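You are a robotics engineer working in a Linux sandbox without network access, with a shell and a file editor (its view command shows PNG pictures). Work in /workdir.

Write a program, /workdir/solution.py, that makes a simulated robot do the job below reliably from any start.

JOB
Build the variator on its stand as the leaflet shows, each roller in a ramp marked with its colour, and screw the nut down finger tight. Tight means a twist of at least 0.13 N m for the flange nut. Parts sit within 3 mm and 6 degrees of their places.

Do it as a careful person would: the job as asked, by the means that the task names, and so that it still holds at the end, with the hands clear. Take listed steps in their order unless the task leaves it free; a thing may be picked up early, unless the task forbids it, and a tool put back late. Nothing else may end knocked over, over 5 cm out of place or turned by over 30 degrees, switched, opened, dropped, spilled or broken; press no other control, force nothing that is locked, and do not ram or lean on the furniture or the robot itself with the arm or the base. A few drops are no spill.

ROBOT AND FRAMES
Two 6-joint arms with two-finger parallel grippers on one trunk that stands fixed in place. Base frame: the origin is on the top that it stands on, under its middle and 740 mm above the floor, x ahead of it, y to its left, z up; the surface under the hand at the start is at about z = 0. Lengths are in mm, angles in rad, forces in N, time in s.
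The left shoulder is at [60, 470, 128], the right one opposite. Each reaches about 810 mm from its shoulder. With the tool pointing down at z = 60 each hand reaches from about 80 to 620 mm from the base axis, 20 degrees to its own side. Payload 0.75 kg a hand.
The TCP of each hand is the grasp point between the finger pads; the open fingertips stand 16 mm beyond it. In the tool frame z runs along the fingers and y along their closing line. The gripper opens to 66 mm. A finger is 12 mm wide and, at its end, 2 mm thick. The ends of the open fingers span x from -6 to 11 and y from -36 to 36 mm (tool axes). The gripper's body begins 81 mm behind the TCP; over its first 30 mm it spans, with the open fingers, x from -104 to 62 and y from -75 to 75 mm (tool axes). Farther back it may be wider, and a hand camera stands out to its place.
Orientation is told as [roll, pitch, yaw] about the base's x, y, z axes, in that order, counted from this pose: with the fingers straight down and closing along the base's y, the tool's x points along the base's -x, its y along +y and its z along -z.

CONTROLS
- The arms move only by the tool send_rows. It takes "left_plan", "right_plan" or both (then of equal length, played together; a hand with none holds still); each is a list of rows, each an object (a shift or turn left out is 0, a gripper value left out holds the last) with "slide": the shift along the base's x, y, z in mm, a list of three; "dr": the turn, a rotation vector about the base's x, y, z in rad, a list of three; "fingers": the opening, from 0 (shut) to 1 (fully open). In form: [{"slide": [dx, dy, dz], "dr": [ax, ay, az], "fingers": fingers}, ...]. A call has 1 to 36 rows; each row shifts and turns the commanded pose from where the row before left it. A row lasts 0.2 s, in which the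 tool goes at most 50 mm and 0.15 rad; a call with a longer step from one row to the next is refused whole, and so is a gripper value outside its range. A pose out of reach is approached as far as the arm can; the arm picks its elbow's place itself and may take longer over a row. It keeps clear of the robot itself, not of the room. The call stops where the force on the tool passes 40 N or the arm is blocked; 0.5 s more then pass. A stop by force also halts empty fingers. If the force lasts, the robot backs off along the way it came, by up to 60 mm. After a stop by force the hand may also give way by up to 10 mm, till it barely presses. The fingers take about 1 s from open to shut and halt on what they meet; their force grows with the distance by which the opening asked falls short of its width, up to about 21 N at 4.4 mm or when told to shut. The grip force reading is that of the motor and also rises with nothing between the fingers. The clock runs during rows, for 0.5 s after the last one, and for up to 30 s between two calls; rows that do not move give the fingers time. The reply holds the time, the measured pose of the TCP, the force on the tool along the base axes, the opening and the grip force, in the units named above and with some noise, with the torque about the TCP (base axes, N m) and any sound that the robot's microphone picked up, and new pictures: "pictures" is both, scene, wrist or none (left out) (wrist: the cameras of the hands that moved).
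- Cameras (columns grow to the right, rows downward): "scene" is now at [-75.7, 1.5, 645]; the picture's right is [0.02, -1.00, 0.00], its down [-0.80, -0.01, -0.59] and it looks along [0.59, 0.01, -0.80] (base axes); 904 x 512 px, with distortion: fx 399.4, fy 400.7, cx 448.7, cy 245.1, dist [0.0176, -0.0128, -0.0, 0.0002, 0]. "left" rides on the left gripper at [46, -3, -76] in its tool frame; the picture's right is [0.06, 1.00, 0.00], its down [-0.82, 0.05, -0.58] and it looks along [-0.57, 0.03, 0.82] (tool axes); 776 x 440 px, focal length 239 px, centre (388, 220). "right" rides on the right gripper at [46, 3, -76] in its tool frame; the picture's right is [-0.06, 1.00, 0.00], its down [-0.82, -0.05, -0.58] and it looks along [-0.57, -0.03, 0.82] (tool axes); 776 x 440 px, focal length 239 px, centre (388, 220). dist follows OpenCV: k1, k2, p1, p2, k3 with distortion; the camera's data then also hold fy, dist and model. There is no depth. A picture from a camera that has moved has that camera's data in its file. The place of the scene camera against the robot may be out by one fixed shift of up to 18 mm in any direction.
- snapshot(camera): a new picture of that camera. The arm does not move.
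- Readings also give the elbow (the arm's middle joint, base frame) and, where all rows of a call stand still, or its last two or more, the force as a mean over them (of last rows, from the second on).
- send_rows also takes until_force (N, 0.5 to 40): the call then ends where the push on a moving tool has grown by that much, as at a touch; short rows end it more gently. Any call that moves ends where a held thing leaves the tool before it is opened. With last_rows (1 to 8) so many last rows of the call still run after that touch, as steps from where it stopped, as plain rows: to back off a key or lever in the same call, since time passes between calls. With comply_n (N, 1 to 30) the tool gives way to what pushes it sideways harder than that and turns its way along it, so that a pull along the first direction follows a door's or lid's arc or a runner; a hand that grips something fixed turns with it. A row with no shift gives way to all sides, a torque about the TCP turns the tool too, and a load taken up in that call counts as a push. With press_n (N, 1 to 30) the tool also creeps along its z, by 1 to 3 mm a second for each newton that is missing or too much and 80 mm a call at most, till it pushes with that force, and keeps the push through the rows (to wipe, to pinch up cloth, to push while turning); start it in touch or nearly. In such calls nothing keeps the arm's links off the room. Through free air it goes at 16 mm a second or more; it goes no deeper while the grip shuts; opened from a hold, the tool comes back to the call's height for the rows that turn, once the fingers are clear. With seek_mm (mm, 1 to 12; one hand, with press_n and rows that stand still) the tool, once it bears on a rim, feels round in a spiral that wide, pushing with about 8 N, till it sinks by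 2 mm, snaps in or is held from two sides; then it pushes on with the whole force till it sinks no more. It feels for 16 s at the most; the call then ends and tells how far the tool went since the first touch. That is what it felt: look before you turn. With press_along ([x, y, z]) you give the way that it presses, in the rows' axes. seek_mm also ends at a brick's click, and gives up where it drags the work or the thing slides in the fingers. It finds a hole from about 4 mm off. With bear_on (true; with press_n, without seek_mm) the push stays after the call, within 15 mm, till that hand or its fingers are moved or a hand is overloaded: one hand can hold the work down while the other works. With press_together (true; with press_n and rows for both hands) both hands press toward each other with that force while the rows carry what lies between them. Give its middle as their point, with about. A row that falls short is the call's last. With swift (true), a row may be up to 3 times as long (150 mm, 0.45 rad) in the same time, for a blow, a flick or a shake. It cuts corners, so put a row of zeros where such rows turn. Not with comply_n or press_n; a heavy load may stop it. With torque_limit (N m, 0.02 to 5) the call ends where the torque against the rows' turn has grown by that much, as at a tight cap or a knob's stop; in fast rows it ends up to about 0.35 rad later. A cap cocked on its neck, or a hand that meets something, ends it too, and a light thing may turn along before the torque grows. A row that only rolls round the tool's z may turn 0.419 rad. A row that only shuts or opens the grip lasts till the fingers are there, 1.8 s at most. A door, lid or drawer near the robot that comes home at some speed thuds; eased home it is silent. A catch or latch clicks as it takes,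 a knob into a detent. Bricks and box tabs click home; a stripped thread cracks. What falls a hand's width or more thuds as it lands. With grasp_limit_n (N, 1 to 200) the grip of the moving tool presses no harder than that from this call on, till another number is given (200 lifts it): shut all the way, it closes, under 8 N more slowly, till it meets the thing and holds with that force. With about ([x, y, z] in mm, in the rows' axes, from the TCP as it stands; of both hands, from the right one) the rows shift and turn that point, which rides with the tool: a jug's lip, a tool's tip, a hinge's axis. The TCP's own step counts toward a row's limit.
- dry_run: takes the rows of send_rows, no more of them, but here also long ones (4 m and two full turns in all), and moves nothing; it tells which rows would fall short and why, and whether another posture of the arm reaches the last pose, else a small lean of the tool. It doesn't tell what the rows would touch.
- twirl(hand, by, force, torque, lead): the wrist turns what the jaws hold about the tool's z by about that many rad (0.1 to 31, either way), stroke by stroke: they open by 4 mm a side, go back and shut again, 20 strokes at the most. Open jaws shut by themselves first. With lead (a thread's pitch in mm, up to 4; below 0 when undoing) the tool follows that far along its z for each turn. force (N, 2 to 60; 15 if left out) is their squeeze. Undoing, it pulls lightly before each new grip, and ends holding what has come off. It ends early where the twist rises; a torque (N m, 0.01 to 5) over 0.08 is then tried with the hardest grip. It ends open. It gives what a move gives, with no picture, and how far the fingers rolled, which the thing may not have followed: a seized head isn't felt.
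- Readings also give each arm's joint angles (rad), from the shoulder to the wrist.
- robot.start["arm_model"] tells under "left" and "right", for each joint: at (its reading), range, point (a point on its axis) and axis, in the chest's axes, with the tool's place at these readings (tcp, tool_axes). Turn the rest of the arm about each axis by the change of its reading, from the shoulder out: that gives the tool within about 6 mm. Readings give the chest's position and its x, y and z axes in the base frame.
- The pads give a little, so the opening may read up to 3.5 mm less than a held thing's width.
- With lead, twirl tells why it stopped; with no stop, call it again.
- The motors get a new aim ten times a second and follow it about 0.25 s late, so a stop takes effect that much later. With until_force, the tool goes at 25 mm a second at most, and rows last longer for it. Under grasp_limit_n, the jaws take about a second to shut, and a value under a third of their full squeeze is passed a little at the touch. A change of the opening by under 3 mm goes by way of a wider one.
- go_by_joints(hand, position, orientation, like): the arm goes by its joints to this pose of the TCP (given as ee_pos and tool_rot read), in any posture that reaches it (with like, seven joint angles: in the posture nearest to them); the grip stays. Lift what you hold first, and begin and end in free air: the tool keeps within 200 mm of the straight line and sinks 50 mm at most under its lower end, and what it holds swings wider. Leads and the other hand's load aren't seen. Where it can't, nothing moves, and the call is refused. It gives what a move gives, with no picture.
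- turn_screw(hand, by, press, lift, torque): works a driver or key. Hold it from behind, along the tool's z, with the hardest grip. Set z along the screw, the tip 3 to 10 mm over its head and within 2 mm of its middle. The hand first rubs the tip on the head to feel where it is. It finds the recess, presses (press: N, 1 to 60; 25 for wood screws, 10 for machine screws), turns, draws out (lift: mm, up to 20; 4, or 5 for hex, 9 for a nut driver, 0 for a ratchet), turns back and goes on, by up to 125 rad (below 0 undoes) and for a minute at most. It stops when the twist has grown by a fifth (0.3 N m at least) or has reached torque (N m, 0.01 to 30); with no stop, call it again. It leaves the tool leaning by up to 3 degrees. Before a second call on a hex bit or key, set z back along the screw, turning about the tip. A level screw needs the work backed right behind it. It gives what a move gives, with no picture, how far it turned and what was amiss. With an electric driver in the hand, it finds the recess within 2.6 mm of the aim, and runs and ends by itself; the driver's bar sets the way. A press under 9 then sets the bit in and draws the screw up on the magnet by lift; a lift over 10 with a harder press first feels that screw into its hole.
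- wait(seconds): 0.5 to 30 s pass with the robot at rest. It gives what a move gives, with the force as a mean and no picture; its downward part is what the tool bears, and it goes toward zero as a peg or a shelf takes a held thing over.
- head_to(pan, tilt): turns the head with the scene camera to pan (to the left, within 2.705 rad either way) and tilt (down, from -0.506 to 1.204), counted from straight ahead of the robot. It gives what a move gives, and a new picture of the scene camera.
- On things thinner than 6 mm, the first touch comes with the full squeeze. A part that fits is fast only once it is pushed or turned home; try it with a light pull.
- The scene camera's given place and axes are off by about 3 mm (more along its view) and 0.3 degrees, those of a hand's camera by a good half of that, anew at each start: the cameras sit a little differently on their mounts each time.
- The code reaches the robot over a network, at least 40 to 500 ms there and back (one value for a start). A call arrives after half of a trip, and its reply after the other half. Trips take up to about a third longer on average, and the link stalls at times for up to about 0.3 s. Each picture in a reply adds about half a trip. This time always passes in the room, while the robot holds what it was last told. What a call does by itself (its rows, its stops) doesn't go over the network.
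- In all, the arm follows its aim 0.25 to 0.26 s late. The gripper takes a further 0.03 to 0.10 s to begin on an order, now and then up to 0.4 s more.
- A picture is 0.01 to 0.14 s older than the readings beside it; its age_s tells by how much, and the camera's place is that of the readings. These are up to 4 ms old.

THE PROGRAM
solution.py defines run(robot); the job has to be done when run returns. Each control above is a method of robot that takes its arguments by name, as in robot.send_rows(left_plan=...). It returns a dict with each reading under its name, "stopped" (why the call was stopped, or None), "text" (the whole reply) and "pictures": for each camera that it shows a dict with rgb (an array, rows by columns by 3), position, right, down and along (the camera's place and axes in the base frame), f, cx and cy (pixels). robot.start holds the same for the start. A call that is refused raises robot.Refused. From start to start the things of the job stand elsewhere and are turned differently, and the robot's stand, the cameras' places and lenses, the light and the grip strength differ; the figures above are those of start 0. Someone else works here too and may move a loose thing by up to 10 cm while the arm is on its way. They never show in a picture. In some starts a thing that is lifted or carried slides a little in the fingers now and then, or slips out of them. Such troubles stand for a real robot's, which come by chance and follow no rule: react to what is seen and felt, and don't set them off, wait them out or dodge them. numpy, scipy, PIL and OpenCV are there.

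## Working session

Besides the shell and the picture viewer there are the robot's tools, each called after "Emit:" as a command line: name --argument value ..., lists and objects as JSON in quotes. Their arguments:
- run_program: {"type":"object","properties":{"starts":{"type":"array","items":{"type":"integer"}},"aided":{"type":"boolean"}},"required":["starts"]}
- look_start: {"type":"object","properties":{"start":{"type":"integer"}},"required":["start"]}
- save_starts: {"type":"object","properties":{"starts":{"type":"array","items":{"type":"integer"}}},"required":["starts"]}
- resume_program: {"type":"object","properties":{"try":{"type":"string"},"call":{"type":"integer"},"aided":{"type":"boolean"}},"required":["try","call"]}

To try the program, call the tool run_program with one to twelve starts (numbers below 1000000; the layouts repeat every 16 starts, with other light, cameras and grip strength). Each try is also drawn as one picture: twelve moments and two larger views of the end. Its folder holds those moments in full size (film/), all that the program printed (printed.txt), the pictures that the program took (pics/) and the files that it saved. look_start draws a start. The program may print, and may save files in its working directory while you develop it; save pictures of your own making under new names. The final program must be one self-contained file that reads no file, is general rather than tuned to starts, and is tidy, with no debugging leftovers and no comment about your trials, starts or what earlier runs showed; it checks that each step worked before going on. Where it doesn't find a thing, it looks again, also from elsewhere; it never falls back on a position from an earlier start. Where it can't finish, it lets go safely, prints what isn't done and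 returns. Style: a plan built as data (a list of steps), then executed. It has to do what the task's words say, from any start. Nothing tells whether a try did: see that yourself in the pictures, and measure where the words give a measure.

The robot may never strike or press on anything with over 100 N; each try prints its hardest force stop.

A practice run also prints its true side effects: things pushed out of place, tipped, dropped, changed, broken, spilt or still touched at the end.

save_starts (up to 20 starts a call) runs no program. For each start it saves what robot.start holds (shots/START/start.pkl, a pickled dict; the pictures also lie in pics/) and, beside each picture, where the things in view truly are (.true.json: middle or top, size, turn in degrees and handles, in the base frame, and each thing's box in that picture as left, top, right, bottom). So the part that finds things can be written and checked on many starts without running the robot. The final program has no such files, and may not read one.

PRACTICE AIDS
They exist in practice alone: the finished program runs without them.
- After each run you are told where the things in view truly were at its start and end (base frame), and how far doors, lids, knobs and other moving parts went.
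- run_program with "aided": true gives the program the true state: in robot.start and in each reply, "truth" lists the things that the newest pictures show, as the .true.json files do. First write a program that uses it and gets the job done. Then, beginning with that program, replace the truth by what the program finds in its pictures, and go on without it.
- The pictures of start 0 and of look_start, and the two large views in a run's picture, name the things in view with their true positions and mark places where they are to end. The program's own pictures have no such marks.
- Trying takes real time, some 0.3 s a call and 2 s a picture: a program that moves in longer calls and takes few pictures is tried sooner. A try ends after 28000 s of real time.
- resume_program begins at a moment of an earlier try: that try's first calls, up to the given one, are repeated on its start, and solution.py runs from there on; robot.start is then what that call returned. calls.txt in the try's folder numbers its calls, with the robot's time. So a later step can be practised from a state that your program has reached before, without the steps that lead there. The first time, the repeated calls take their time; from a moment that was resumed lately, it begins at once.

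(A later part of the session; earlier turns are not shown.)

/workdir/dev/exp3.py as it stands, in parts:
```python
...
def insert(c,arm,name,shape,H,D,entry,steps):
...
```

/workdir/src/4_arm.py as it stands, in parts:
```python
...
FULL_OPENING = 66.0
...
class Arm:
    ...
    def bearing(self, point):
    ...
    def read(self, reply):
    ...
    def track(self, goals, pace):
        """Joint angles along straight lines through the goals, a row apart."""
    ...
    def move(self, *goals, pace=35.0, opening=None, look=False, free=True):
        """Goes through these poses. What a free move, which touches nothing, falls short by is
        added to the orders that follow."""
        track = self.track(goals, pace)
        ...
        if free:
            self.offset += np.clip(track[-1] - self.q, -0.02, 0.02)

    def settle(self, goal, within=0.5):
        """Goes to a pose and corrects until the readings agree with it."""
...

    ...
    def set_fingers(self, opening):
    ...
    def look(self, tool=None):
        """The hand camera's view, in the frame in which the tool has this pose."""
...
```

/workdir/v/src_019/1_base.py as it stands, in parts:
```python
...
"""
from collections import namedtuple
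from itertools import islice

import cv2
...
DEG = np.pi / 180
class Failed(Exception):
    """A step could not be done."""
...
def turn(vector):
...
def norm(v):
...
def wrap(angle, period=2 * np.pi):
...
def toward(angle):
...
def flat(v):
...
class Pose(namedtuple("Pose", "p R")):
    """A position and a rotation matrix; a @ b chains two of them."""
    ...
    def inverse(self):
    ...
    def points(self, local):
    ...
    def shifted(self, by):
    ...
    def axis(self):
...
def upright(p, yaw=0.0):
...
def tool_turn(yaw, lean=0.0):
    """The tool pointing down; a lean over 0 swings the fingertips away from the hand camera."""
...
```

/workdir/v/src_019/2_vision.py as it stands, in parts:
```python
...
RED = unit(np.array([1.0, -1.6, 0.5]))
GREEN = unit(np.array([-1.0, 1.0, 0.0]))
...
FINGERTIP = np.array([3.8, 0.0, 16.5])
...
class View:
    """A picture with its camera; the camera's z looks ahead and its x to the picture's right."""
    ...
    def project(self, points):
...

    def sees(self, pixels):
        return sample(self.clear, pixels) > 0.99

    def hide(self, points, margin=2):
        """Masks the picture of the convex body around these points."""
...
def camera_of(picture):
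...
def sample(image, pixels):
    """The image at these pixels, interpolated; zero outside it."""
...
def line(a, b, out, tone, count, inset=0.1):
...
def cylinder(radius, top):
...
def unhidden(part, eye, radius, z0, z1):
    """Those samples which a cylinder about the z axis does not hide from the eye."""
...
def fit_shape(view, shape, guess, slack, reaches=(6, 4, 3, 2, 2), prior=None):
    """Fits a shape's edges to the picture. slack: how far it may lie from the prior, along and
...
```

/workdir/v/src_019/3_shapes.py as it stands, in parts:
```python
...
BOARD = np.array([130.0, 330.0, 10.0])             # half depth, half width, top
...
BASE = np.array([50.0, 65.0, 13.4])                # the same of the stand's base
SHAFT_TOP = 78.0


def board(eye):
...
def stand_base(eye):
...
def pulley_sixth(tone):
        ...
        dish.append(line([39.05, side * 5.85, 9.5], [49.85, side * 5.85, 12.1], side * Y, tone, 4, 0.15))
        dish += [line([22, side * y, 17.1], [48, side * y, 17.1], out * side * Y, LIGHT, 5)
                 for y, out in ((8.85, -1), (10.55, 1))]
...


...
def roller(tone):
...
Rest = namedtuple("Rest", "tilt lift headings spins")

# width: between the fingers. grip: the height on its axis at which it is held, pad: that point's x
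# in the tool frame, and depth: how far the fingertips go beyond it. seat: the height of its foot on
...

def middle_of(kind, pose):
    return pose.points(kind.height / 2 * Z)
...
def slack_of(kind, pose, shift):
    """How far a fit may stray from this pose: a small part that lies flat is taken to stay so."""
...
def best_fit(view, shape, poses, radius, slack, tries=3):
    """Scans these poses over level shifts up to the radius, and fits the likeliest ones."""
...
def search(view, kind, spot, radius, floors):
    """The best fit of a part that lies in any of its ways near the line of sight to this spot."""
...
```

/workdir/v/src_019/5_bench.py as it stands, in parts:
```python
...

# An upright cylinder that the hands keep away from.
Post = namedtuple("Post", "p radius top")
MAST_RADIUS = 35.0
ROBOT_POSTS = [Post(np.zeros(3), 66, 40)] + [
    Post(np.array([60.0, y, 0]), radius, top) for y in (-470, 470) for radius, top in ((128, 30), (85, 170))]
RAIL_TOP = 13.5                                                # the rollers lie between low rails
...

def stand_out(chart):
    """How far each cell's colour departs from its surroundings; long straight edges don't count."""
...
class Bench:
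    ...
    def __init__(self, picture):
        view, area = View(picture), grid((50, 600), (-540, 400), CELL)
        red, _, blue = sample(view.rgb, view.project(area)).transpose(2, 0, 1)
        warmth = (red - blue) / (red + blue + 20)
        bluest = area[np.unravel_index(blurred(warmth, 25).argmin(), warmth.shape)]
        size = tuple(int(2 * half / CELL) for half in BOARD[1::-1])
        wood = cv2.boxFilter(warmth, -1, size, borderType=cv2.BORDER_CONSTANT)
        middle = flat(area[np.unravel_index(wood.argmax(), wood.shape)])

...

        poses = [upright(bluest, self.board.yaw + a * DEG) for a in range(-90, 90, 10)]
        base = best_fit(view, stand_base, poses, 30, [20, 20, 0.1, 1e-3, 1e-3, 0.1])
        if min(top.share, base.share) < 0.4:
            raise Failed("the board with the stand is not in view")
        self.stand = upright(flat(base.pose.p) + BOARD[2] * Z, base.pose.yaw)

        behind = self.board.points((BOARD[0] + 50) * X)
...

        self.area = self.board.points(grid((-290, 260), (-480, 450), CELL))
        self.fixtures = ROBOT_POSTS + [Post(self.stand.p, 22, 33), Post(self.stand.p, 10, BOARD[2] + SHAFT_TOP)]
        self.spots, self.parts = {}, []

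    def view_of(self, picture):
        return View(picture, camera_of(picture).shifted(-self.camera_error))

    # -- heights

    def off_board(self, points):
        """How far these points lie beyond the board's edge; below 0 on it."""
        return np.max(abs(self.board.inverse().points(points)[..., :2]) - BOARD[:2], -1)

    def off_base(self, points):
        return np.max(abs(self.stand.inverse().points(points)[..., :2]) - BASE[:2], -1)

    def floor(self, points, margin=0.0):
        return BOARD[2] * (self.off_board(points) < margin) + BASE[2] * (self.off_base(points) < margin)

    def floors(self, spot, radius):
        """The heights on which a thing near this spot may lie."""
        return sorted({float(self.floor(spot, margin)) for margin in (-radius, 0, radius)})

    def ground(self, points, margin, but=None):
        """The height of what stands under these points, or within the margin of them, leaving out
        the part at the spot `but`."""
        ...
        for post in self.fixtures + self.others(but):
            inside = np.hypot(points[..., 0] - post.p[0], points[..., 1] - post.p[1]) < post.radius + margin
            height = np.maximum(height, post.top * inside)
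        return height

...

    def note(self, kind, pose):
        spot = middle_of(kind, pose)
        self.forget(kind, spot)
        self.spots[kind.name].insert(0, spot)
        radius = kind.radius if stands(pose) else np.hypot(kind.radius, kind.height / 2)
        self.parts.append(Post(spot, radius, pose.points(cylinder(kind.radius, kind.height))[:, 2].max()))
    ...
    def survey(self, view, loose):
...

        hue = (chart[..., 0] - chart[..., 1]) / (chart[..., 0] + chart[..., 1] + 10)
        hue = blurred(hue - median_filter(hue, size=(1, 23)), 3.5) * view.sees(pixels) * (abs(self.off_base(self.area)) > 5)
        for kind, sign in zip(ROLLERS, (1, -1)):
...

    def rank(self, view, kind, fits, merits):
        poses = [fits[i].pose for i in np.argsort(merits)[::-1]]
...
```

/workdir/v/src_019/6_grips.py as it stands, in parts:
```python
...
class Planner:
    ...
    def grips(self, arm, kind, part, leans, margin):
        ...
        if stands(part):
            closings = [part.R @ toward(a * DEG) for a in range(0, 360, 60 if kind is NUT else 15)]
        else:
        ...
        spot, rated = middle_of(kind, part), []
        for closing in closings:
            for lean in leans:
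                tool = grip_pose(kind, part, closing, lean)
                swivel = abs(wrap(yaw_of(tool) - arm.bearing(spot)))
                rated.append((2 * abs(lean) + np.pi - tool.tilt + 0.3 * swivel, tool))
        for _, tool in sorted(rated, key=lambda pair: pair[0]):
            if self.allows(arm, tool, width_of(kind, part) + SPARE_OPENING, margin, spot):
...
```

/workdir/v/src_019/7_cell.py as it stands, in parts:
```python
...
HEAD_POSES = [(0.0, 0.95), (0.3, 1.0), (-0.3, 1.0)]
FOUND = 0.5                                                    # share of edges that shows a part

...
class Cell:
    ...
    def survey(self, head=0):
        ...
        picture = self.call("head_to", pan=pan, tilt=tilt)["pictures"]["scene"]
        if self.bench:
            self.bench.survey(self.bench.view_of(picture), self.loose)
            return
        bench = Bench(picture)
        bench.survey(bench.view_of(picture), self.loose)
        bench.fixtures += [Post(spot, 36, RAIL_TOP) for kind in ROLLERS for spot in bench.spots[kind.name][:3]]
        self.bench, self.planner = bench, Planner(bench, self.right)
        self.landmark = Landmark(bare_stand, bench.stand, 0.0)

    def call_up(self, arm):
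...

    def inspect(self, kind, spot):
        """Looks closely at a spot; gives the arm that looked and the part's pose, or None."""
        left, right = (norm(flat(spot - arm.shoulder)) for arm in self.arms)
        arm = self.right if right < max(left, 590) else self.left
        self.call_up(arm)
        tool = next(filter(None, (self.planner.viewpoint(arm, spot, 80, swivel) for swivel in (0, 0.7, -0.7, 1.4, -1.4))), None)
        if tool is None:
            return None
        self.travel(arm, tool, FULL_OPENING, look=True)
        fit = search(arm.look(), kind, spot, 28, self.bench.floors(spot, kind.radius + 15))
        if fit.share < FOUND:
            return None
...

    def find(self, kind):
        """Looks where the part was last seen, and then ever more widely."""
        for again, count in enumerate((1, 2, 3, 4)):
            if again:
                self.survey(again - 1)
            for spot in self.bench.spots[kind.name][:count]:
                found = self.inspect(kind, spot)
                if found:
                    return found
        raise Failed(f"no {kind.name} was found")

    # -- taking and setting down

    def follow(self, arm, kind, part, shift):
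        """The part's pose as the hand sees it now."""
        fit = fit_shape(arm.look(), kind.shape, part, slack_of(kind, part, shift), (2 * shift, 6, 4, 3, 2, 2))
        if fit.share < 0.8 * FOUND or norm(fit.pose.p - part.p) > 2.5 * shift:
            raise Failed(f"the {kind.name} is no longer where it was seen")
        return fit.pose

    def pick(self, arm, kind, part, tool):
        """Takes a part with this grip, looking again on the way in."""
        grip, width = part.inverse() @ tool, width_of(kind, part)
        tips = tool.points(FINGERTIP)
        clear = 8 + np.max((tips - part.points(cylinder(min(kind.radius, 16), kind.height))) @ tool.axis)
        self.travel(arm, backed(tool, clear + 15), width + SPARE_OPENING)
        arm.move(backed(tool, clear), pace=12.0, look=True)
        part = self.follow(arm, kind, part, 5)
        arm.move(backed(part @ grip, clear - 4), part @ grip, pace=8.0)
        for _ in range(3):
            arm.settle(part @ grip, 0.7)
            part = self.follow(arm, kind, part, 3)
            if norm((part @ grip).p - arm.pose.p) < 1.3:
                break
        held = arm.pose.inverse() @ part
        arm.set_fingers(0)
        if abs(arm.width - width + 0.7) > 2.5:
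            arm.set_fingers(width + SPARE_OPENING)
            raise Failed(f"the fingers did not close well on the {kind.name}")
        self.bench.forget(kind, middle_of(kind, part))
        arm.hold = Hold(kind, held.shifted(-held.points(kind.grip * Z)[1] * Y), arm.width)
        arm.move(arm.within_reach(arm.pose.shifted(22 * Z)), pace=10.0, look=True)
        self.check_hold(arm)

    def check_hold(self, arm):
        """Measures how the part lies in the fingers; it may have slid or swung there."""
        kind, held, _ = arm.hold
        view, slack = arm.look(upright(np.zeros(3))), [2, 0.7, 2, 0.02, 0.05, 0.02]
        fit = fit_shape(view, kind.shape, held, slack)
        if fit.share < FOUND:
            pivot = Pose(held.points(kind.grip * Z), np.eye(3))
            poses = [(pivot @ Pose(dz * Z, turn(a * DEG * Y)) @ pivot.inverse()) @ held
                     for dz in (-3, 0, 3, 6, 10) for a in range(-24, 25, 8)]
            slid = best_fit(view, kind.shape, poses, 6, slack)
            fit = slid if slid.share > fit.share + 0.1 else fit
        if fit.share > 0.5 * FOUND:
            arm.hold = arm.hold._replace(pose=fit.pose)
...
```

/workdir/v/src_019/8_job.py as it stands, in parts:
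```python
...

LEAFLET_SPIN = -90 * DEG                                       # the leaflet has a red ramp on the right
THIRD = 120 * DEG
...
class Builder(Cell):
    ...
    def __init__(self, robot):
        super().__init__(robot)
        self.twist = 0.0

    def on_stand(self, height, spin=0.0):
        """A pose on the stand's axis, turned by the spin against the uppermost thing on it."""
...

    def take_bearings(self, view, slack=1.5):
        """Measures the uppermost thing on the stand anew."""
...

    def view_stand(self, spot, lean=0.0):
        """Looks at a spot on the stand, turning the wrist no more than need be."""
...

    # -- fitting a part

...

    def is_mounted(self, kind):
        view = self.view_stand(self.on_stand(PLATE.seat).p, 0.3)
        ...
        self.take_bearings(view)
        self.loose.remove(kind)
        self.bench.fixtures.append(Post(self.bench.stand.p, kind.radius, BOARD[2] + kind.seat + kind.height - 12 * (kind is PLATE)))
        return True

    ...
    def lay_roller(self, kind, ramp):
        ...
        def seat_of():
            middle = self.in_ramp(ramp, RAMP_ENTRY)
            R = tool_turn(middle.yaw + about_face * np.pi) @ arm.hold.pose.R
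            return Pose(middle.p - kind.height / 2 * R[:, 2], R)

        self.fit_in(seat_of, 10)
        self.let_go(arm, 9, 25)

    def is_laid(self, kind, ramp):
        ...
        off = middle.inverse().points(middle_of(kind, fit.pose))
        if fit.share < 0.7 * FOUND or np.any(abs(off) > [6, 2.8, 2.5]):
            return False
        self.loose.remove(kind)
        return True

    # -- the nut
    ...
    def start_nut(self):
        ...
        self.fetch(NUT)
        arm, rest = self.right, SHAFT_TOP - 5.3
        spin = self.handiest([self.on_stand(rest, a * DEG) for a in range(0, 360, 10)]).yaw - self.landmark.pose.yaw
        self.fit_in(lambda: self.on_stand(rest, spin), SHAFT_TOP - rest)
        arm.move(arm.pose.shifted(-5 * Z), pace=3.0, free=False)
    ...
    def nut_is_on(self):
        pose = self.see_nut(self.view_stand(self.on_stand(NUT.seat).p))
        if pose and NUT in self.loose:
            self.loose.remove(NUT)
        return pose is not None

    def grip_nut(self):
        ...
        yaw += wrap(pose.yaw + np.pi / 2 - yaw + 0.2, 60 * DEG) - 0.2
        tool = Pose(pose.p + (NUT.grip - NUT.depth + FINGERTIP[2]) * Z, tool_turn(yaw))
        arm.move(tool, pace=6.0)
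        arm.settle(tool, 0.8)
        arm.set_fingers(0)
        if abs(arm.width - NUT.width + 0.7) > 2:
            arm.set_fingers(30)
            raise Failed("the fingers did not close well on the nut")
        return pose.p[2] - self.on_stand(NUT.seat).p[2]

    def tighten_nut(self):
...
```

```bash
cd /workdir
python - <<'E'
def sub(p,pairs):
    s=open(p).read()
    for a,b in pairs:
        assert s.count(a)==1,(p,s.count(a),a[:60])
        s=s.replace(a,b)
    open(p,'w').write(s)

sub('src/4_arm.py',[('self.offset += np.clip(track[-1] - self.q, -0.02, 0.02)','self.offset += 0.7 * np.clip(track[-1] - self.q, -0.02, 0.02)'),
 ('def settle(self, goal, within=0.5):','def settle(self, goal, within=0.6):'),
 ('''What a free move, which touches nothing, falls short by is
        added to the orders that follow."""''','''Where a free move, which touches nothing, falls short, the
        orders that follow make up for it."""''')])

s=open('src/3_shapes.py').read()
a=s.index('# width: between the fingers.'); b=s.index('def middle_of')
s=s[:a]+'''# body: the radius, top and bore of the cylinders that enclose it. width: between the fingers.
# grip: the height on its axis at which it is held, pad: that point's x in the tool frame, and depth:
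# how far the fingertips go beyond it. seat: the height of its foot on the stand, and entries: how far
# above the seat it meets something that it has to slip over.
class Kind(namedtuple("Kind", "name shape body width grip pad depth seat entries rests")):
    @property
    def radius(self):
        return max(radius for radius, _, _ in self.body)

    @property
    def height(self):
        return max(top for _, top, _ in self.body)


SLEEVE = Kind("sleeve", sleeve, [(12, 38, 0)], 24, 28, 3.4, 6, 16.5, [61.5],
              [Rest(0, 19, [0], [0]), Rest(90, 12, range(0, 180, 12), [0])])
PULLEY = Kind("pulley", pulley, [(57, WALL_TOP, 0), (57, 27, 51), (16, 28, 0)], 31.8, 24, 3.4, 4.5, 24.2, [54],
              [Rest(0, 14, [0], range(0, 120, 8))])
PLATE = Kind("ramp plate", plate, [(51, 7.3, 0), (14, 20.5, 0)], 27.5, 17.4, 3.4, 3.5, 43.6, [28.5, 11],
             [Rest(0, 10.2, [0], range(0, 120, 8))])
NUT = Kind("flange nut", nut, [(12, 3, 0), (9.8, 11.6, 0)], 17, 7.6, 1.0, 3.0, 65.4, [5.3],
           [Rest(0, 5.8, [0], [0, 20, 40]), Rest(35, 8, range(0, 360, 30), [0, 30])])
ROLLERS = RED_ROLLER, GREEN_ROLLER = [
    Kind(name, roller(tone), [(8.65, 13.3, 0)], 13.3, 6.65, 3.4, 1.5, None, [7],
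         [Rest(90, 8.65, range(0, 180, 15), [0]), Rest(0, 6.65, [0], [0])])
    for name, tone in (("red roller", RED), ("green roller", GREEN))]


'''+s[b:]
s=s.replace('''SHAFT_TOP = 78.0
''','''SHAFT_TOP = 78.0
WALL_TOP = 17.1                                    # of the ramps' walls, over the pulley's foot
''').replace('line([22, side * y, 17.1], [48, side * y, 17.1], out','line([22, side * y, WALL_TOP], [48, side * y, WALL_TOP], out')
open('src/3_shapes.py','w').write(s)

sub('src/2_vision.py',[('''    def sees(self, pixels):''','''    def hue(self, points):
        """How much redder than green the picture is at these points."""
        colours = sample(self.rgb, self.project(points))
        return (colours[..., 0] - colours[..., 1]) / (colours[..., 0] + colours[..., 1] + 10)

    def sees(self, pixels):''')])

sub('src/5_bench.py',[
('''# An upright cylinder that the hands keep away from.
Post = namedtuple("Post", "p radius top")''','''# An upright cylinder that the hands keep away from.
Post = namedtuple("Post", "p radius top bore", defaults=[0])'''),
('''def stand_out(chart):''','''def warmth_of(view, area):
    red, _, blue = sample(view.rgb, view.project(area)).transpose(2, 0, 1)
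    return (red - blue) / (red + blue + 20)


def stand_out(chart):'''),
('''        view, area = View(picture), grid((50, 600), (-540, 400), CELL)
        red, _, blue = sample(view.rgb, view.project(area)).transpose(2, 0, 1)
        warmth = (red - blue) / (red + blue + 20)
        bluest = area[np.unravel_index(blurred(warmth, 25).argmin(), warmth.shape)]
        size = tuple(int(2 * half / CELL) for half in BOARD[1::-1])
        wood = cv2.boxFilter(warmth, -1, size, borderType=cv2.BORDER_CONSTANT)
''','''        view, area = View(picture), grid((50, 600), (-540, 400), CELL)
        size = tuple(int(2 * half / CELL) for half in BOARD[1::-1])
        wood = cv2.boxFilter(warmth_of(view, area), -1, size, borderType=cv2.BORDER_CONSTANT)
'''),
('''        poses = [upright(bluest, self.board.yaw + a * DEG) for a in range(-90, 90, 10)]
        base = best_fit(view, stand_base, poses, 30, [20, 20, 0.1, 1e-3, 1e-3, 0.1])
        if min(top.share, base.share) < 0.4:
            raise Failed("the board with the stand is not in view")
        self.stand = upright(flat(base.pose.p) + BOARD[2] * Z, base.pose.yaw)
''','''        self.area = self.board.points(grid((-290, 260), (-480, 450), CELL))
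        self.rails, self.spots, self.parts = [], {}, []
        self.built = [(22, 23, 0), (10, SHAFT_TOP, 0)]           # the cylinders that rise from the stand
        self.stand = self.find_stand(view)
        if top.share < 0.4 or self.stand is None:
            raise Failed("the board with the stand is not in view")
'''),
('''        self.area = self.board.points(grid((-290, 260), (-480, 450), CELL))
        self.fixtures = ROBOT_POSTS + [Post(self.stand.p, 22, 33), Post(self.stand.p, 10, BOARD[2] + SHAFT_TOP)]
        self.spots, self.parts = {}, []

    def view_of(self, picture):
        return View(picture, camera_of(picture).shifted(-self.camera_error))
''','''    def view_of(self, picture):
        return View(picture, camera_of(picture).shifted(-self.camera_error))

    def find_stand(self, view):
        """The stand's pose, by its blue base, or None."""
        def shape(eye):
            part = stand_base(eye)
            for radius, top, _ in self.built:
                part = unhidden(part, eye, radius, BASE[2], top)
            return part

        warmth = blurred(warmth_of(view, self.area), 25) + (self.off_board(self.area) > 60)
        bluest = self.area[np.unravel_index(warmth.argmin(), warmth.shape)]
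        poses = [upright(bluest, self.board.yaw + a * DEG) for a in range(-90, 90, 10)]
        base = best_fit(view, shape, poses, 50, [20, 20, 0.1, 1e-3, 1e-3, 0.1])
        return upright(flat(base.pose.p) + BOARD[2] * Z, base.pose.yaw) if base.share > 0.4 else None

    @property
    def fixtures(self):
        return ROBOT_POSTS + self.rails + [Post(self.stand.p, r, BOARD[2] + top, bore) for r, top, bore in self.built]
'''),
('''            inside = np.hypot(points[..., 0] - post.p[0], points[..., 1] - post.p[1]) < post.radius + margin
            height = np.maximum(height, post.top * inside)
''','''            away = np.hypot(points[..., 0] - post.p[0], points[..., 1] - post.p[1])
            height = np.maximum(height, post.top * (away < post.radius + margin) * (away >= post.bore - margin))
'''),
('''    def note(self, kind, pose):
        spot = middle_of(kind, pose)
        self.forget(kind, spot)
        self.spots[kind.name].insert(0, spot)
''','''    def expect(self, kind, above):
        """Makes the spot under this point the first one at which the part is looked for."""
        self.spots[kind.name].insert(0, flat(above) + (self.floor(above) + kind.height / 2) * Z)

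    def note(self, kind, pose):
        spot = middle_of(kind, pose)
        self.forget(kind, spot)
        self.spots[kind.name].insert(0, spot)
'''),
('''        hue = (chart[..., 0] - chart[..., 1]) / (chart[..., 0] + chart[..., 1] + 10)
''','''        hue = view.hue(self.area)
'''),
('''    def rank(self, view, kind, fits, merits):''','''    def spots_in(self, view, loose, kind):
        """Where this kind of part may lie by a view that shows only some of the bench."""
        glance = copy(self)
        glance.survey(view, loose)
        return glance.spots[kind.name]

    def rank(self, view, kind, fits, merits):'''),
])
sub('src/1_base.py',[('from collections import namedtuple\n','from collections import namedtuple\nfrom copy import copy\n')])

sub('src/6_grips.py',[
('''for a in range(0, 360, 60 if kind is NUT else 15)]''','''for a in range(0, 360, 60 if kind is NUT else 30 if kind.radius > 20 else 15)]'''),
('''        for closing in closings:
            for lean in leans:
                tool = grip_pose(kind, part, closing, lean)
                swivel = abs(wrap(yaw_of(tool) - arm.bearing(spot)))
                rated.append((2 * abs(lean) + np.pi - tool.tilt + 0.3 * swivel, tool))
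''','''        for closing, lean, shallower in product(closings, leans, (0, 2, 4) if kind in ROLLERS else [0]):
            tool = backed(grip_pose(kind, part, closing, lean), shallower)
            swivel = abs(wrap(yaw_of(tool) - arm.bearing(spot)))
            rated.append((2 * abs(lean) + np.pi - tool.tilt + 0.3 * swivel + shallower, tool))
'''),
])
sub('src/1_base.py',[('from itertools import islice\n','from itertools import islice, product\n')])

sub('src/7_cell.py',[
('''        if self.bench:
            self.bench.survey(self.bench.view_of(picture), self.loose)
            return
        bench = Bench(picture)
        bench.survey(bench.view_of(picture), self.loose)
        bench.fixtures += [Post(spot, 36, RAIL_TOP) for kind in ROLLERS for spot in bench.spots[kind.name][:3]]
        self.bench, self.planner = bench, Planner(bench, self.right)
        self.landmark = Landmark(bare_stand, bench.stand, 0.0)
''','''        bench = self.bench or Bench(picture)
        view = bench.view_of(picture)
        stand = bench.find_stand(view)
        if stand and norm(stand.p - bench.stand.p) > 12:
            moved = upright(stand.p, bench.stand.yaw + wrap(stand.yaw - bench.stand.yaw, np.pi))
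            self.landmark = self.landmark._replace(pose=moved @ bench.stand.inverse() @ self.landmark.pose)
            bench.stand = moved
        bench.survey(view, self.loose)
        if not self.bench:
            bench.rails = [Post(spot, 36, RAIL_TOP) for kind in ROLLERS for spot in bench.spots[kind.name][:3]]
            self.bench, self.planner = bench, Planner(bench, self.right)
            self.landmark = Landmark(bare_stand, bench.stand, 0.0)
'''),
('''    def inspect(self, kind, spot):
        """Looks closely at a spot; gives the arm that looked and the part's pose, or None."""
        left, right = (norm(flat(spot - arm.shoulder)) for arm in self.arms)
        arm = self.right if right < max(left, 590) else self.left
        self.call_up(arm)
        tool = next(filter(None, (self.planner.viewpoint(arm, spot, 80, swivel) for swivel in (0, 0.7, -0.7, 1.4, -1.4))), None)
        if tool is None:
            return None
        self.travel(arm, tool, FULL_OPENING, look=True)
        fit = search(arm.look(), kind, spot, 28, self.bench.floors(spot, kind.radius + 15))
''','''    def look_at(self, spot, distance):
        """Points the nearer hand at a spot, and gives its arm; None if it cannot."""
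        left, right = (norm(flat(spot - arm.shoulder)) for arm in self.arms)
        arm = self.right if right < max(left, 590) else self.left
        self.call_up(arm)
        for swivel in (0, 0.7, -0.7, 1.4, -1.4):
            tool = self.planner.viewpoint(arm, spot, distance, swivel)
            if tool:
                self.travel(arm, tool, FULL_OPENING, look=True)
                return arm
        return None

    def inspect(self, kind, spot):
        """Looks closely at a spot; gives the arm that looked and the part's pose, or None."""
        arm = self.look_at(spot, 80)
        if arm is None:
            return None
        fit = search(arm.look(), kind, spot, 28, self.bench.floors(spot, kind.radius + 15))
'''),
('''    def find(self, kind):
        """Looks where the part was last seen, and then ever more widely."""
        for again, count in enumerate((1, 2, 3, 4)):
            if again:
                self.survey(again - 1)
            for spot in self.bench.spots[kind.name][:count]:
                found = self.inspect(kind, spot)
                if found:
                    return found
        raise Failed(f"no {kind.name} was found")
''','''    def likely_spots(self, kind):
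        """Where the part was last seen, then where the scene camera sees one, then the hand cameras."""
        yield from self.bench.spots[kind.name][:1]
        for head in range(len(HEAD_POSES)):
            self.survey(head)
            yield from self.bench.spots[kind.name][:2 + head]
        for offset in VANTAGES:
            arm = self.look_at(self.bench.stand.p + offset, 220)
            yield from self.bench.spots_in(arm.look(), self.loose, kind)[:2] if arm else []

    def find(self, kind):
        for spot in self.likely_spots(kind):
            found = self.inspect(kind, spot)
            if found:
                return found
        raise Failed(f"no {kind.name} was found")
'''),
('''FOUND = 0.5 ''','''VANTAGES = np.array([[90, 0, 0], [-100, 0, 0], [80, -190, 0], [-80, -190, 0], [80, 200, 0], [-80, 200, 0]])
FOUND = 0.5 '''),
('''        """Measures how the part lies in the fingers; it may have slid or swung there."""
        kind, held, _ = arm.hold
        view, slack = arm.look(upright(np.zeros(3))), [2, 0.7, 2, 0.02, 0.05, 0.02]
        fit = fit_shape(view, kind.shape, held, slack)
        if fit.share < FOUND:
            pivot = Pose(held.points(kind.grip * Z), np.eye(3))
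            poses = [(pivot @ Pose(dz * Z, turn(a * DEG * Y)) @ pivot.inverse()) @ held
                     for dz in (-3, 0, 3, 6, 10) for a in range(-24, 25, 8)]
            slid = best_fit(view, kind.shape, poses, 6, slack)
            fit = slid if slid.share > fit.share + 0.1 else fit
''','''        """Measures how the part lies in the fingers; it may have turned, slid or swung there."""
        kind, held, _ = arm.hold
        by_its_ends = abs(held.axis[1]) > 0.5
        view, slack = arm.look(upright(np.zeros(3))), [2, 0.7, 2, 0.02, 1e-4 if by_its_ends else 0.05, 0.02]
        fit = fit_shape(view, kind.shape, held, slack)
        if fit.share < FOUND:
            pivot = Pose(held.points(kind.grip * Z), np.eye(3))
            poses = [(pivot @ Pose(dz * Z, turn(a * DEG * Y)) @ pivot.inverse()) @ held
                     for dz in (-3, 0, 3, 6, 10) for a in ([0] if by_its_ends else range(-24, 25, 8))]
            slid = best_fit(view, kind.shape, poses, 6, slack)
            fit = slid if slid.share > max(fit.share + 0.1, 0.8 * FOUND) else fit
        if kind.radius > 20:
            poses = [fit.pose @ upright(np.zeros(3), a * DEG) for a in np.arange(-15, 16, 1.5)]
            fit = max(fit, best_fit(view, kind.shape, poses, 1, slack), key=lambda fit: fit.share)
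'''),
])

s=open('src/8_job.py').read()
a=s.index('    def take_bearings'); b=s.index('    def view_stand')
s=s[:a]+'''    def take_bearings(self, view):
        """Measures the uppermost thing on the stand anew; False if the view should show it and doesn't."""
        shape, pose, _ = self.landmark
        fit = fit_shape(view, shape, pose, [1.5, 1.5, 1, 0.004, 0.004, 0.05], (6, 6, 4, 3, 2, 2))
        if fit.count <= 40:
            return True
        if fit.share < 0.8 * FOUND:
            poses = [pose @ upright(np.zeros(3), a * DEG) for a in range(-12, 13, 3)]
            fit = best_fit(view, shape, poses, 12, [5, 5, 1, 0.004, 0.004, 0.05])
        if fit.share < 0.8 * FOUND:
            return False
        self.landmark = self.landmark._replace(pose=upright(fit.pose.p, fit.pose.yaw))
        return True

    def view_past_load(self, arm):
        view = arm.look()
        for radius, top, _ in arm.hold.kind.body:
            view.hide((arm.pose @ arm.hold.pose).points(cylinder(radius, top)))
        return view

'''+s[b:]
a=s.index('    # -- fitting a part'); b=s.index('    def is_mounted')
s=s[:a]+'''    def find(self, kind):
        """A part that was last seen on its way to the stand is first looked for there."""
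        astray, self.astray = self.astray, False
        if astray:
            view = self.view_stand(self.on_stand(PLATE.seat).p, 0.15)
            self.take_bearings(view)
            for seat in self.laid * (PLATE in self.loose):
                view.hide(seat.points(cylinder(9.5, 14)))
            if kind is NUT or kind in ROLLERS:
                decks = [PLATE.seat + 5] if kind is NUT else [PULLEY.seat + 8, PULLEY.seat + WALL_TOP]
                floors = [self.on_stand(deck).p[2] for deck in decks]
                fit = search(view, kind, self.on_stand(decks[0] + kind.height / 2).p, 48, floors)
            else:
                poses = [self.on_stand(kind.seat + up, a * DEG)
                         for up in np.arange(0, kind.entries[0], 4) for a in kind.rests[0].spins]
                fit = best_fit(view, kind.shape, poses, 5, slack_of(kind, poses[0], 3))
            if fit.share > FOUND:
                return self.right, fit.pose
        return super().find(kind)

    def put_aside(self, arm):
        super().put_aside(arm)
        self.astray = False

    # -- fitting a part

    def gap(self, seat):
        """How far the held part is above this pose."""
        return float(((self.right.pose @ self.right.hold.pose).p - seat.p)[2])

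    def steer(self, part, **manner):
        self.right.move(part @ self.right.hold.pose.inverse(), **manner)

    def feel_in(self, seat, gap):
        """Circles with a light push until the part, which has met an edge, sinks."""
        arm = self.right
        spin = 2.5 * DEG if arm.hold.kind is PLATE else 0.0
        for radius in (0.8, 1.6, 2.6):
            for a in np.arange(7) * 60 * DEG:
                R = turn(spin * np.cos(3 * a) * radius * Z) @ seat.R
                self.steer(Pose(seat.p + radius * toward(a) + (gap - 5) * Z, R), pace=1.5, free=False)
                if self.gap(seat) < gap - 2.5:
                    return
        raise Failed(f"the {arm.hold.kind.name} does not go in")

    def lower(self, seat, end):
        """Lowers the held part stage by stage to this height over its seat; below 0 it is pressed on."""
        enough = max(end, 0) + 2.8
        for _ in range(20):
            gap = self.gap(seat)
            aim = gap - 8 if gap > enough + 6 else end
            self.steer(seat.shifted(aim * Z), pace=4.0, free=False)
            if self.gap(seat) > max(aim + 4, enough):
                self.check_hold(self.right)
            if self.gap(seat) > max(aim + 4, enough):
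                self.feel_in(seat, self.gap(seat))
            elif aim == end:
                return
        raise Failed(f"the {self.right.hold.kind.name} does not reach its seat")

    def line_up(self, seat_of, entry):
        """Brings the held part in line with its seat, just above an edge that it has to pass."""
        arm = self.right
        self.check_hold(arm)
        in_place = self.take_bearings(self.view_past_load(arm))
        above = seat_of().shifted((entry + 3) * Z)
        self.steer(above, pace=6.0)
        arm.settle(above @ arm.hold.pose.inverse())
        return in_place

    def fit_in(self, seat_of, push=3.0):
        """Brings the held part to its seat; where it does not go in, it is drawn back and lined up anew."""
        arm, self.astray = self.right, True
        first, *later = arm.hold.kind.entries
        for attempt in range(3):
            self.travel(arm, seat_of().shifted((first + 12) * Z) @ arm.hold.pose.inverse(), look=True)
            if attempt == 0 and not self.take_bearings(self.view_past_load(arm)):
                self.survey()
                continue
            try:
                self.line_up(seat_of, first)
                for entry in later:
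                    self.lower(seat_of(), entry + 4)
                    self.line_up(seat_of, entry)
                return self.lower(seat_of(), -push)
            except Failed:
                if not arm.hold:
                    raise
                self.steer(seat_of().shifted((first + 12) * Z), pace=5.0, free=False)
        raise Failed(f"the {arm.hold.kind.name} does not go in")

    def mount(self, kind):
        """Slides the sleeve, the pulley or the ramp plate down the shaft."""
        self.fetch(kind)
        spins = np.arange(0, 2 * np.pi, 10 * DEG if kind is SLEEVE else THIRD)
        if kind is PULLEY:
            spins += LEAFLET_SPIN - self.landmark.pose.yaw
        spin = self.handiest([self.on_stand(kind.seat, a) for a in spins]).yaw - self.landmark.pose.yaw
        self.fit_in(lambda: self.on_stand(kind.seat, spin))
        self.let_go(self.right, 13, 25)

    def tick_off(self, kind):
        self.loose.remove(kind)
        self.astray = False

'''+s[b:]
s=s.replace('''        self.check_hold(arm)
        in_place = self.take_bearings(self.view_past_load(arm))
        above''','''        self.check_hold(arm)
        self.take_bearings(self.view_past_load(arm))
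        above''').replace('''        arm.settle(above @ arm.hold.pose.inverse())
        return in_place
''','''        arm.settle(above @ arm.hold.pose.inverse())
''')
open('src/8_job.py','w').write(s)
sub('src/8_job.py',[
('''        self.twist = 0.0

''','''        self.laid, self.astray, self.twist = [], False, 0.0

'''),
('''        self.loose.remove(kind)
        self.bench.fixtures.append(Post(self.bench.stand.p, kind.radius, BOARD[2] + kind.seat + kind.height - 12 * (kind is PLATE)))
''','''        self.tick_off(kind)
        self.bench.built += [(radius, kind.seat + top, bore) for radius, top, bore in kind.body]
'''),
('''            middle = self.in_ramp(ramp, RAMP_ENTRY)
            R = tool_turn(middle.yaw + about_face * np.pi) @ arm.hold.pose.R
            return Pose(middle.p - kind.height / 2 * R[:, 2], R)

        self.fit_in(seat_of, 10)
''','''            """Between the ramp's walls, as deep as it goes with the fingertips above them."""
            middle = self.in_ramp(ramp, RAMP_ENTRY)
            tips = RAMP_HEIGHT + middle_of(kind, arm.hold.pose)[2] - FINGERTIP[2]
            R = tool_turn(middle.yaw + about_face * np.pi) @ arm.hold.pose.R
            return Pose(middle.p + max(WALL_TOP + 1.8 - tips, 0) * Z - kind.height / 2 * R[:, 2], R)

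        self.fit_in(seat_of, push=0.0)
'''),
('''        if fit.share < 0.7 * FOUND or np.any(abs(off) > [6, 2.8, 2.5]):
            return False
        self.loose.remove(kind)
''','''        if fit.share < 0.7 * FOUND or np.any(abs(off) > [6, 2.8, 2.5]):
            return False
        self.tick_off(kind)
        self.laid.append(fit.pose)
'''),
('''        arm, rest = self.right, SHAFT_TOP - 5.3
''','''        arm, rest = self.right, SHAFT_TOP - NUT.entries[0]
'''),
('self.fit_in(lambda: self.on_stand(rest, spin), SHAFT_TOP - rest)','self.fit_in(lambda: self.on_stand(rest, spin))'),
('''        if pose and NUT in self.loose:
            self.loose.remove(NUT)
''','''        if pose:
            self.tick_off(NUT)
'''),
('''        tool = Pose(pose.p + (NUT.grip - NUT.depth + FINGERTIP[2]) * Z, tool_turn(yaw))
        arm.move(tool, pace=6.0)
        arm.settle(tool, 0.8)
        arm.set_fingers(0)
        if abs(arm.width - NUT.width + 0.7) > 2:
            arm.set_fingers(30)
            raise Failed("the fingers did not close well on the nut")
        return pose.p[2] - self.on_stand(NUT.seat).p[2]
''','''        for over_flange in (2.2, 4.2):
            tool = Pose(pose.p + (NUT.body[0][1] + over_flange + FINGERTIP[2]) * Z, tool_turn(yaw))
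            arm.move(tool, pace=6.0)
            arm.settle(tool, 0.9)
            arm.set_fingers(0)
            if abs(arm.width - NUT.width + 0.7) < 2:
                return pose.p[2] - self.on_stand(NUT.seat).p[2]
            arm.set_fingers(30)
        raise Failed("the fingers did not close well on the nut")
'''),
('LEAFLET_SPIN = -90 * DEG                                       # the leaflet has a red ramp on the right',
 'LEAFLET_SPIN = -88 * DEG                                       # the leaflet has a red ramp on the right'),
])
E
sed -n '/def tighten_nut/,/def nut_is_tight/p' src/8_job.py; cat dev/sv.py dev/pl.py
```

```text
    def tighten_nut(self):
        """Screws the nut down, stroke by stroke, until the twist has grown well past the least."""
        arm, idle = self.right, []
        for _ in range(16):
            height = self.grip_nut()
            end = STROKE + 0.15
            if height > 5:
                arm.move(arm.pose.shifted(-3 * Z), pace=3.0, free=False)
            while arm.order[5] < end - 0.01:
                stopped = arm.roll(min(end - arm.order[5], 2.0), 0.14 if height > 2.5 else 0.07, torque_limit=0.2)
                if stopped or arm.twist > np.median(idle or [0.05]) + 0.15:
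                    break
                idle.append(arm.twist)
            else:
                arm.relax()
                arm.set_fingers(30)
                continue
            for _ in range(8):
                self.twist = arm.twist - np.median(idle or [0.05])
                if self.twist > 2.2 * TIGHT or arm.order[5] > arm.limits[5, 1] - 0.08:
                    break
                arm.roll(0.03, 0.015)
            arm.relax()
            arm.set_fingers(30)
            if self.twist > 1.7 * TIGHT:
                return arm.move(arm.pose.shifted(25 * Z), pace=10.0, free=False)
        raise Failed("the nut does not come tight")

    def nut_is_tight(self):
import sys,time; sys.path.insert(0,'dev')
from devlib import *
NAME={'sleeve':'steel sleeve','pulley':'variator pulley','ramp plate':'ramp plate','flange nut':'flange nut'}
def truth_of(s):
    T={}
    for k in range(s%16,64,16):
        for f in glob.glob(f'shots/{k}/pics/*.true.json'):
            j=json.load(open(f)); j=j if isinstance(j,list) else j.get('things',j.get('truth'))
            for t in j: T.setdefault(t['name'],t)
    T.setdefault('variator stand',dict(centre=[295,-110 if s%16==15 else -60,49]))
    return T
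def arm_mask(st):
    """hide unparked arms: pixels inside thick hulls around the links"""
    pts=[]
    for side in('left','right'):
        a=Arm(FakeCell(st),side); P=a.pose; el=np.array(st[side+'_elbow']); w=P.p-200*P.axis
        cube=np.array([[x,y,z] for x in(-1,1) for y in(-1,1) for z in(-1,1)])
        pts+=[np.r_[a.shoulder+55*cube,el+55*cube],np.r_[w+50*cube,el+50*cube],P.points([[x,y,z] for x in(-110,70) for y in(-90,90) for z in(-200,-60)]),P.points([[x,y,z] for x in(-30,30) for y in(-75,75) for z in(-60,35)])]
    return pts
def survey(s,loose):
    st=pickle.load(open(f'shots/{s}/start.pkl','rb')); b=Bench(st['pictures']['scene']); M=arm_mask(st)
    init=View.__init__
    def masked(self,*a):
        init(self,*a)
        for m in M: self.hide(m)
    View.__init__=masked
    try: b.survey(st['pictures']['scene'],loose); v=View(st['pictures']['scene'],b.camera)
    finally: View.__init__=init
    return st,b,v
if __name__=='__main__':
  for s in [int(a) for a in sys.argv[1:]]:
    T=truth_of(s); t0=time.time(); st,b,v=survey(s,[SLEEVE,PULLEY,PLATE,NUT])
    off=flat(b.stand.p-T['variator stand']['centre'])
    o=f"{s:2d} t{time.time()-t0:.0f} off{off[:2].round()} lf{(b.leaflet.p-off)[0]:.0f} R{len(b.spots['red roller'])}G{len(b.spots['green roller'])}"
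    hid=lambda n:'' if v.sees(v.project(np.array([T[NAME[n]]['centre']])+off))[0] else 'h'
    for k in('pulley','ramp plate'): o+=' %s %.0f%s'%(k[-5:],norm(flat(b.spots[k][0]-off-T[NAME[k]]['centre'])),hid(k))
    o+=' |'
    for p in b.small:
        i=np.unravel_index(np.linalg.norm(b.area-p,axis=2).argmin(),b.size.shape); o+=' %.2f'%b.size[i]
        for k in('sleeve','flange nut'):
            c=np.array(T[NAME[k]]['centre'])+off; d=norm(flat(v.along_sight(p,c[2])-c))
            if d<35: o+='%s%.0f'%(k[0].upper(),d)
    print(o,hid('sleeve') and 'S-hid',hid('flange nut') and 'F-hid')
# offline test of survey + planner from true poses
import sys; sys.path.insert(0,'dev')
from sv import *
exec(open('dev/hooks.py').read().split('def show')[1].split('def traced')[0].join(['def show','']))
np.set_printoptions(precision=0)
for s in [int(a) for a in sys.argv[1:]]:
    T=truth_of(s); st=pickle.load(open(f'shots/{s}/start.pkl','rb')); c=Cell(FakeCell(st)); b=Bench(st['pictures']['scene'])
    off=flat(b.stand.p-T['variator stand']['centre']); P={}
    for a in c.arms: a.errors[6:9]=off
    b.spots={k.name:[] for k in c.loose}
    for K in(SLEEVE,PULLEY,PLATE,NUT):
        t=T[NAME[K.name]]; R=turn(t['yaw']*DEG*Z)
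        if t['tilt']>60: R=turn(np.pi/2*Y)
        elif t['tilt']>20: R=turn(t['tilt']*DEG*Y)@R
        P[K.name]=Pose(t['centre']+off-R[:,2]*K.height/2,R); b.note(K,P[K.name])
    for x in(246,301):
        for y in(-195,-257,-319):
            p=np.array([x,y-50*(s%16==15),19.])+off; b.parts.append(Post(p,11,28)); b.fixtures.append(Post(p,36,13.5))
    pl=Planner(b,c.right)
    for K in(SLEEVE,PULLEY,PLATE,NUT):
        part=P[K.name]; o=f'{s} {K.name[-6:]}'; t0=time.time()
        for _ in range(4):
            spot=middle_of(K,part); l,r=(norm(flat(spot-a.shoulder)) for a in c.arms); arm=c.right if r<max(l,590) else c.left
            if pl.viewpoint(arm,spot,80) is None: o+=' NOVIEW'
            g=pl.fitting_grip(K,part) if arm is c.right else None
            if g: o+=' direct'+show(g); b.forget(K,spot); break
            try: way,g,part=pl.transfer(arm,K,part)
            except Failed as e: o+=' FAIL'; break
            o+=f' {arm.side[0]}:'+show(g)+'->'+show(part@way.inverse()@g); b.note(K,part)
        if '->' in o or 'FAIL' in o or 'NOV' in o or '<t0' not in o: print(o,'%.1fs'%(time.time()-t0))
        b.fixtures.append(Post(b.stand.p,K.radius,10+K.seat+K.height))
```

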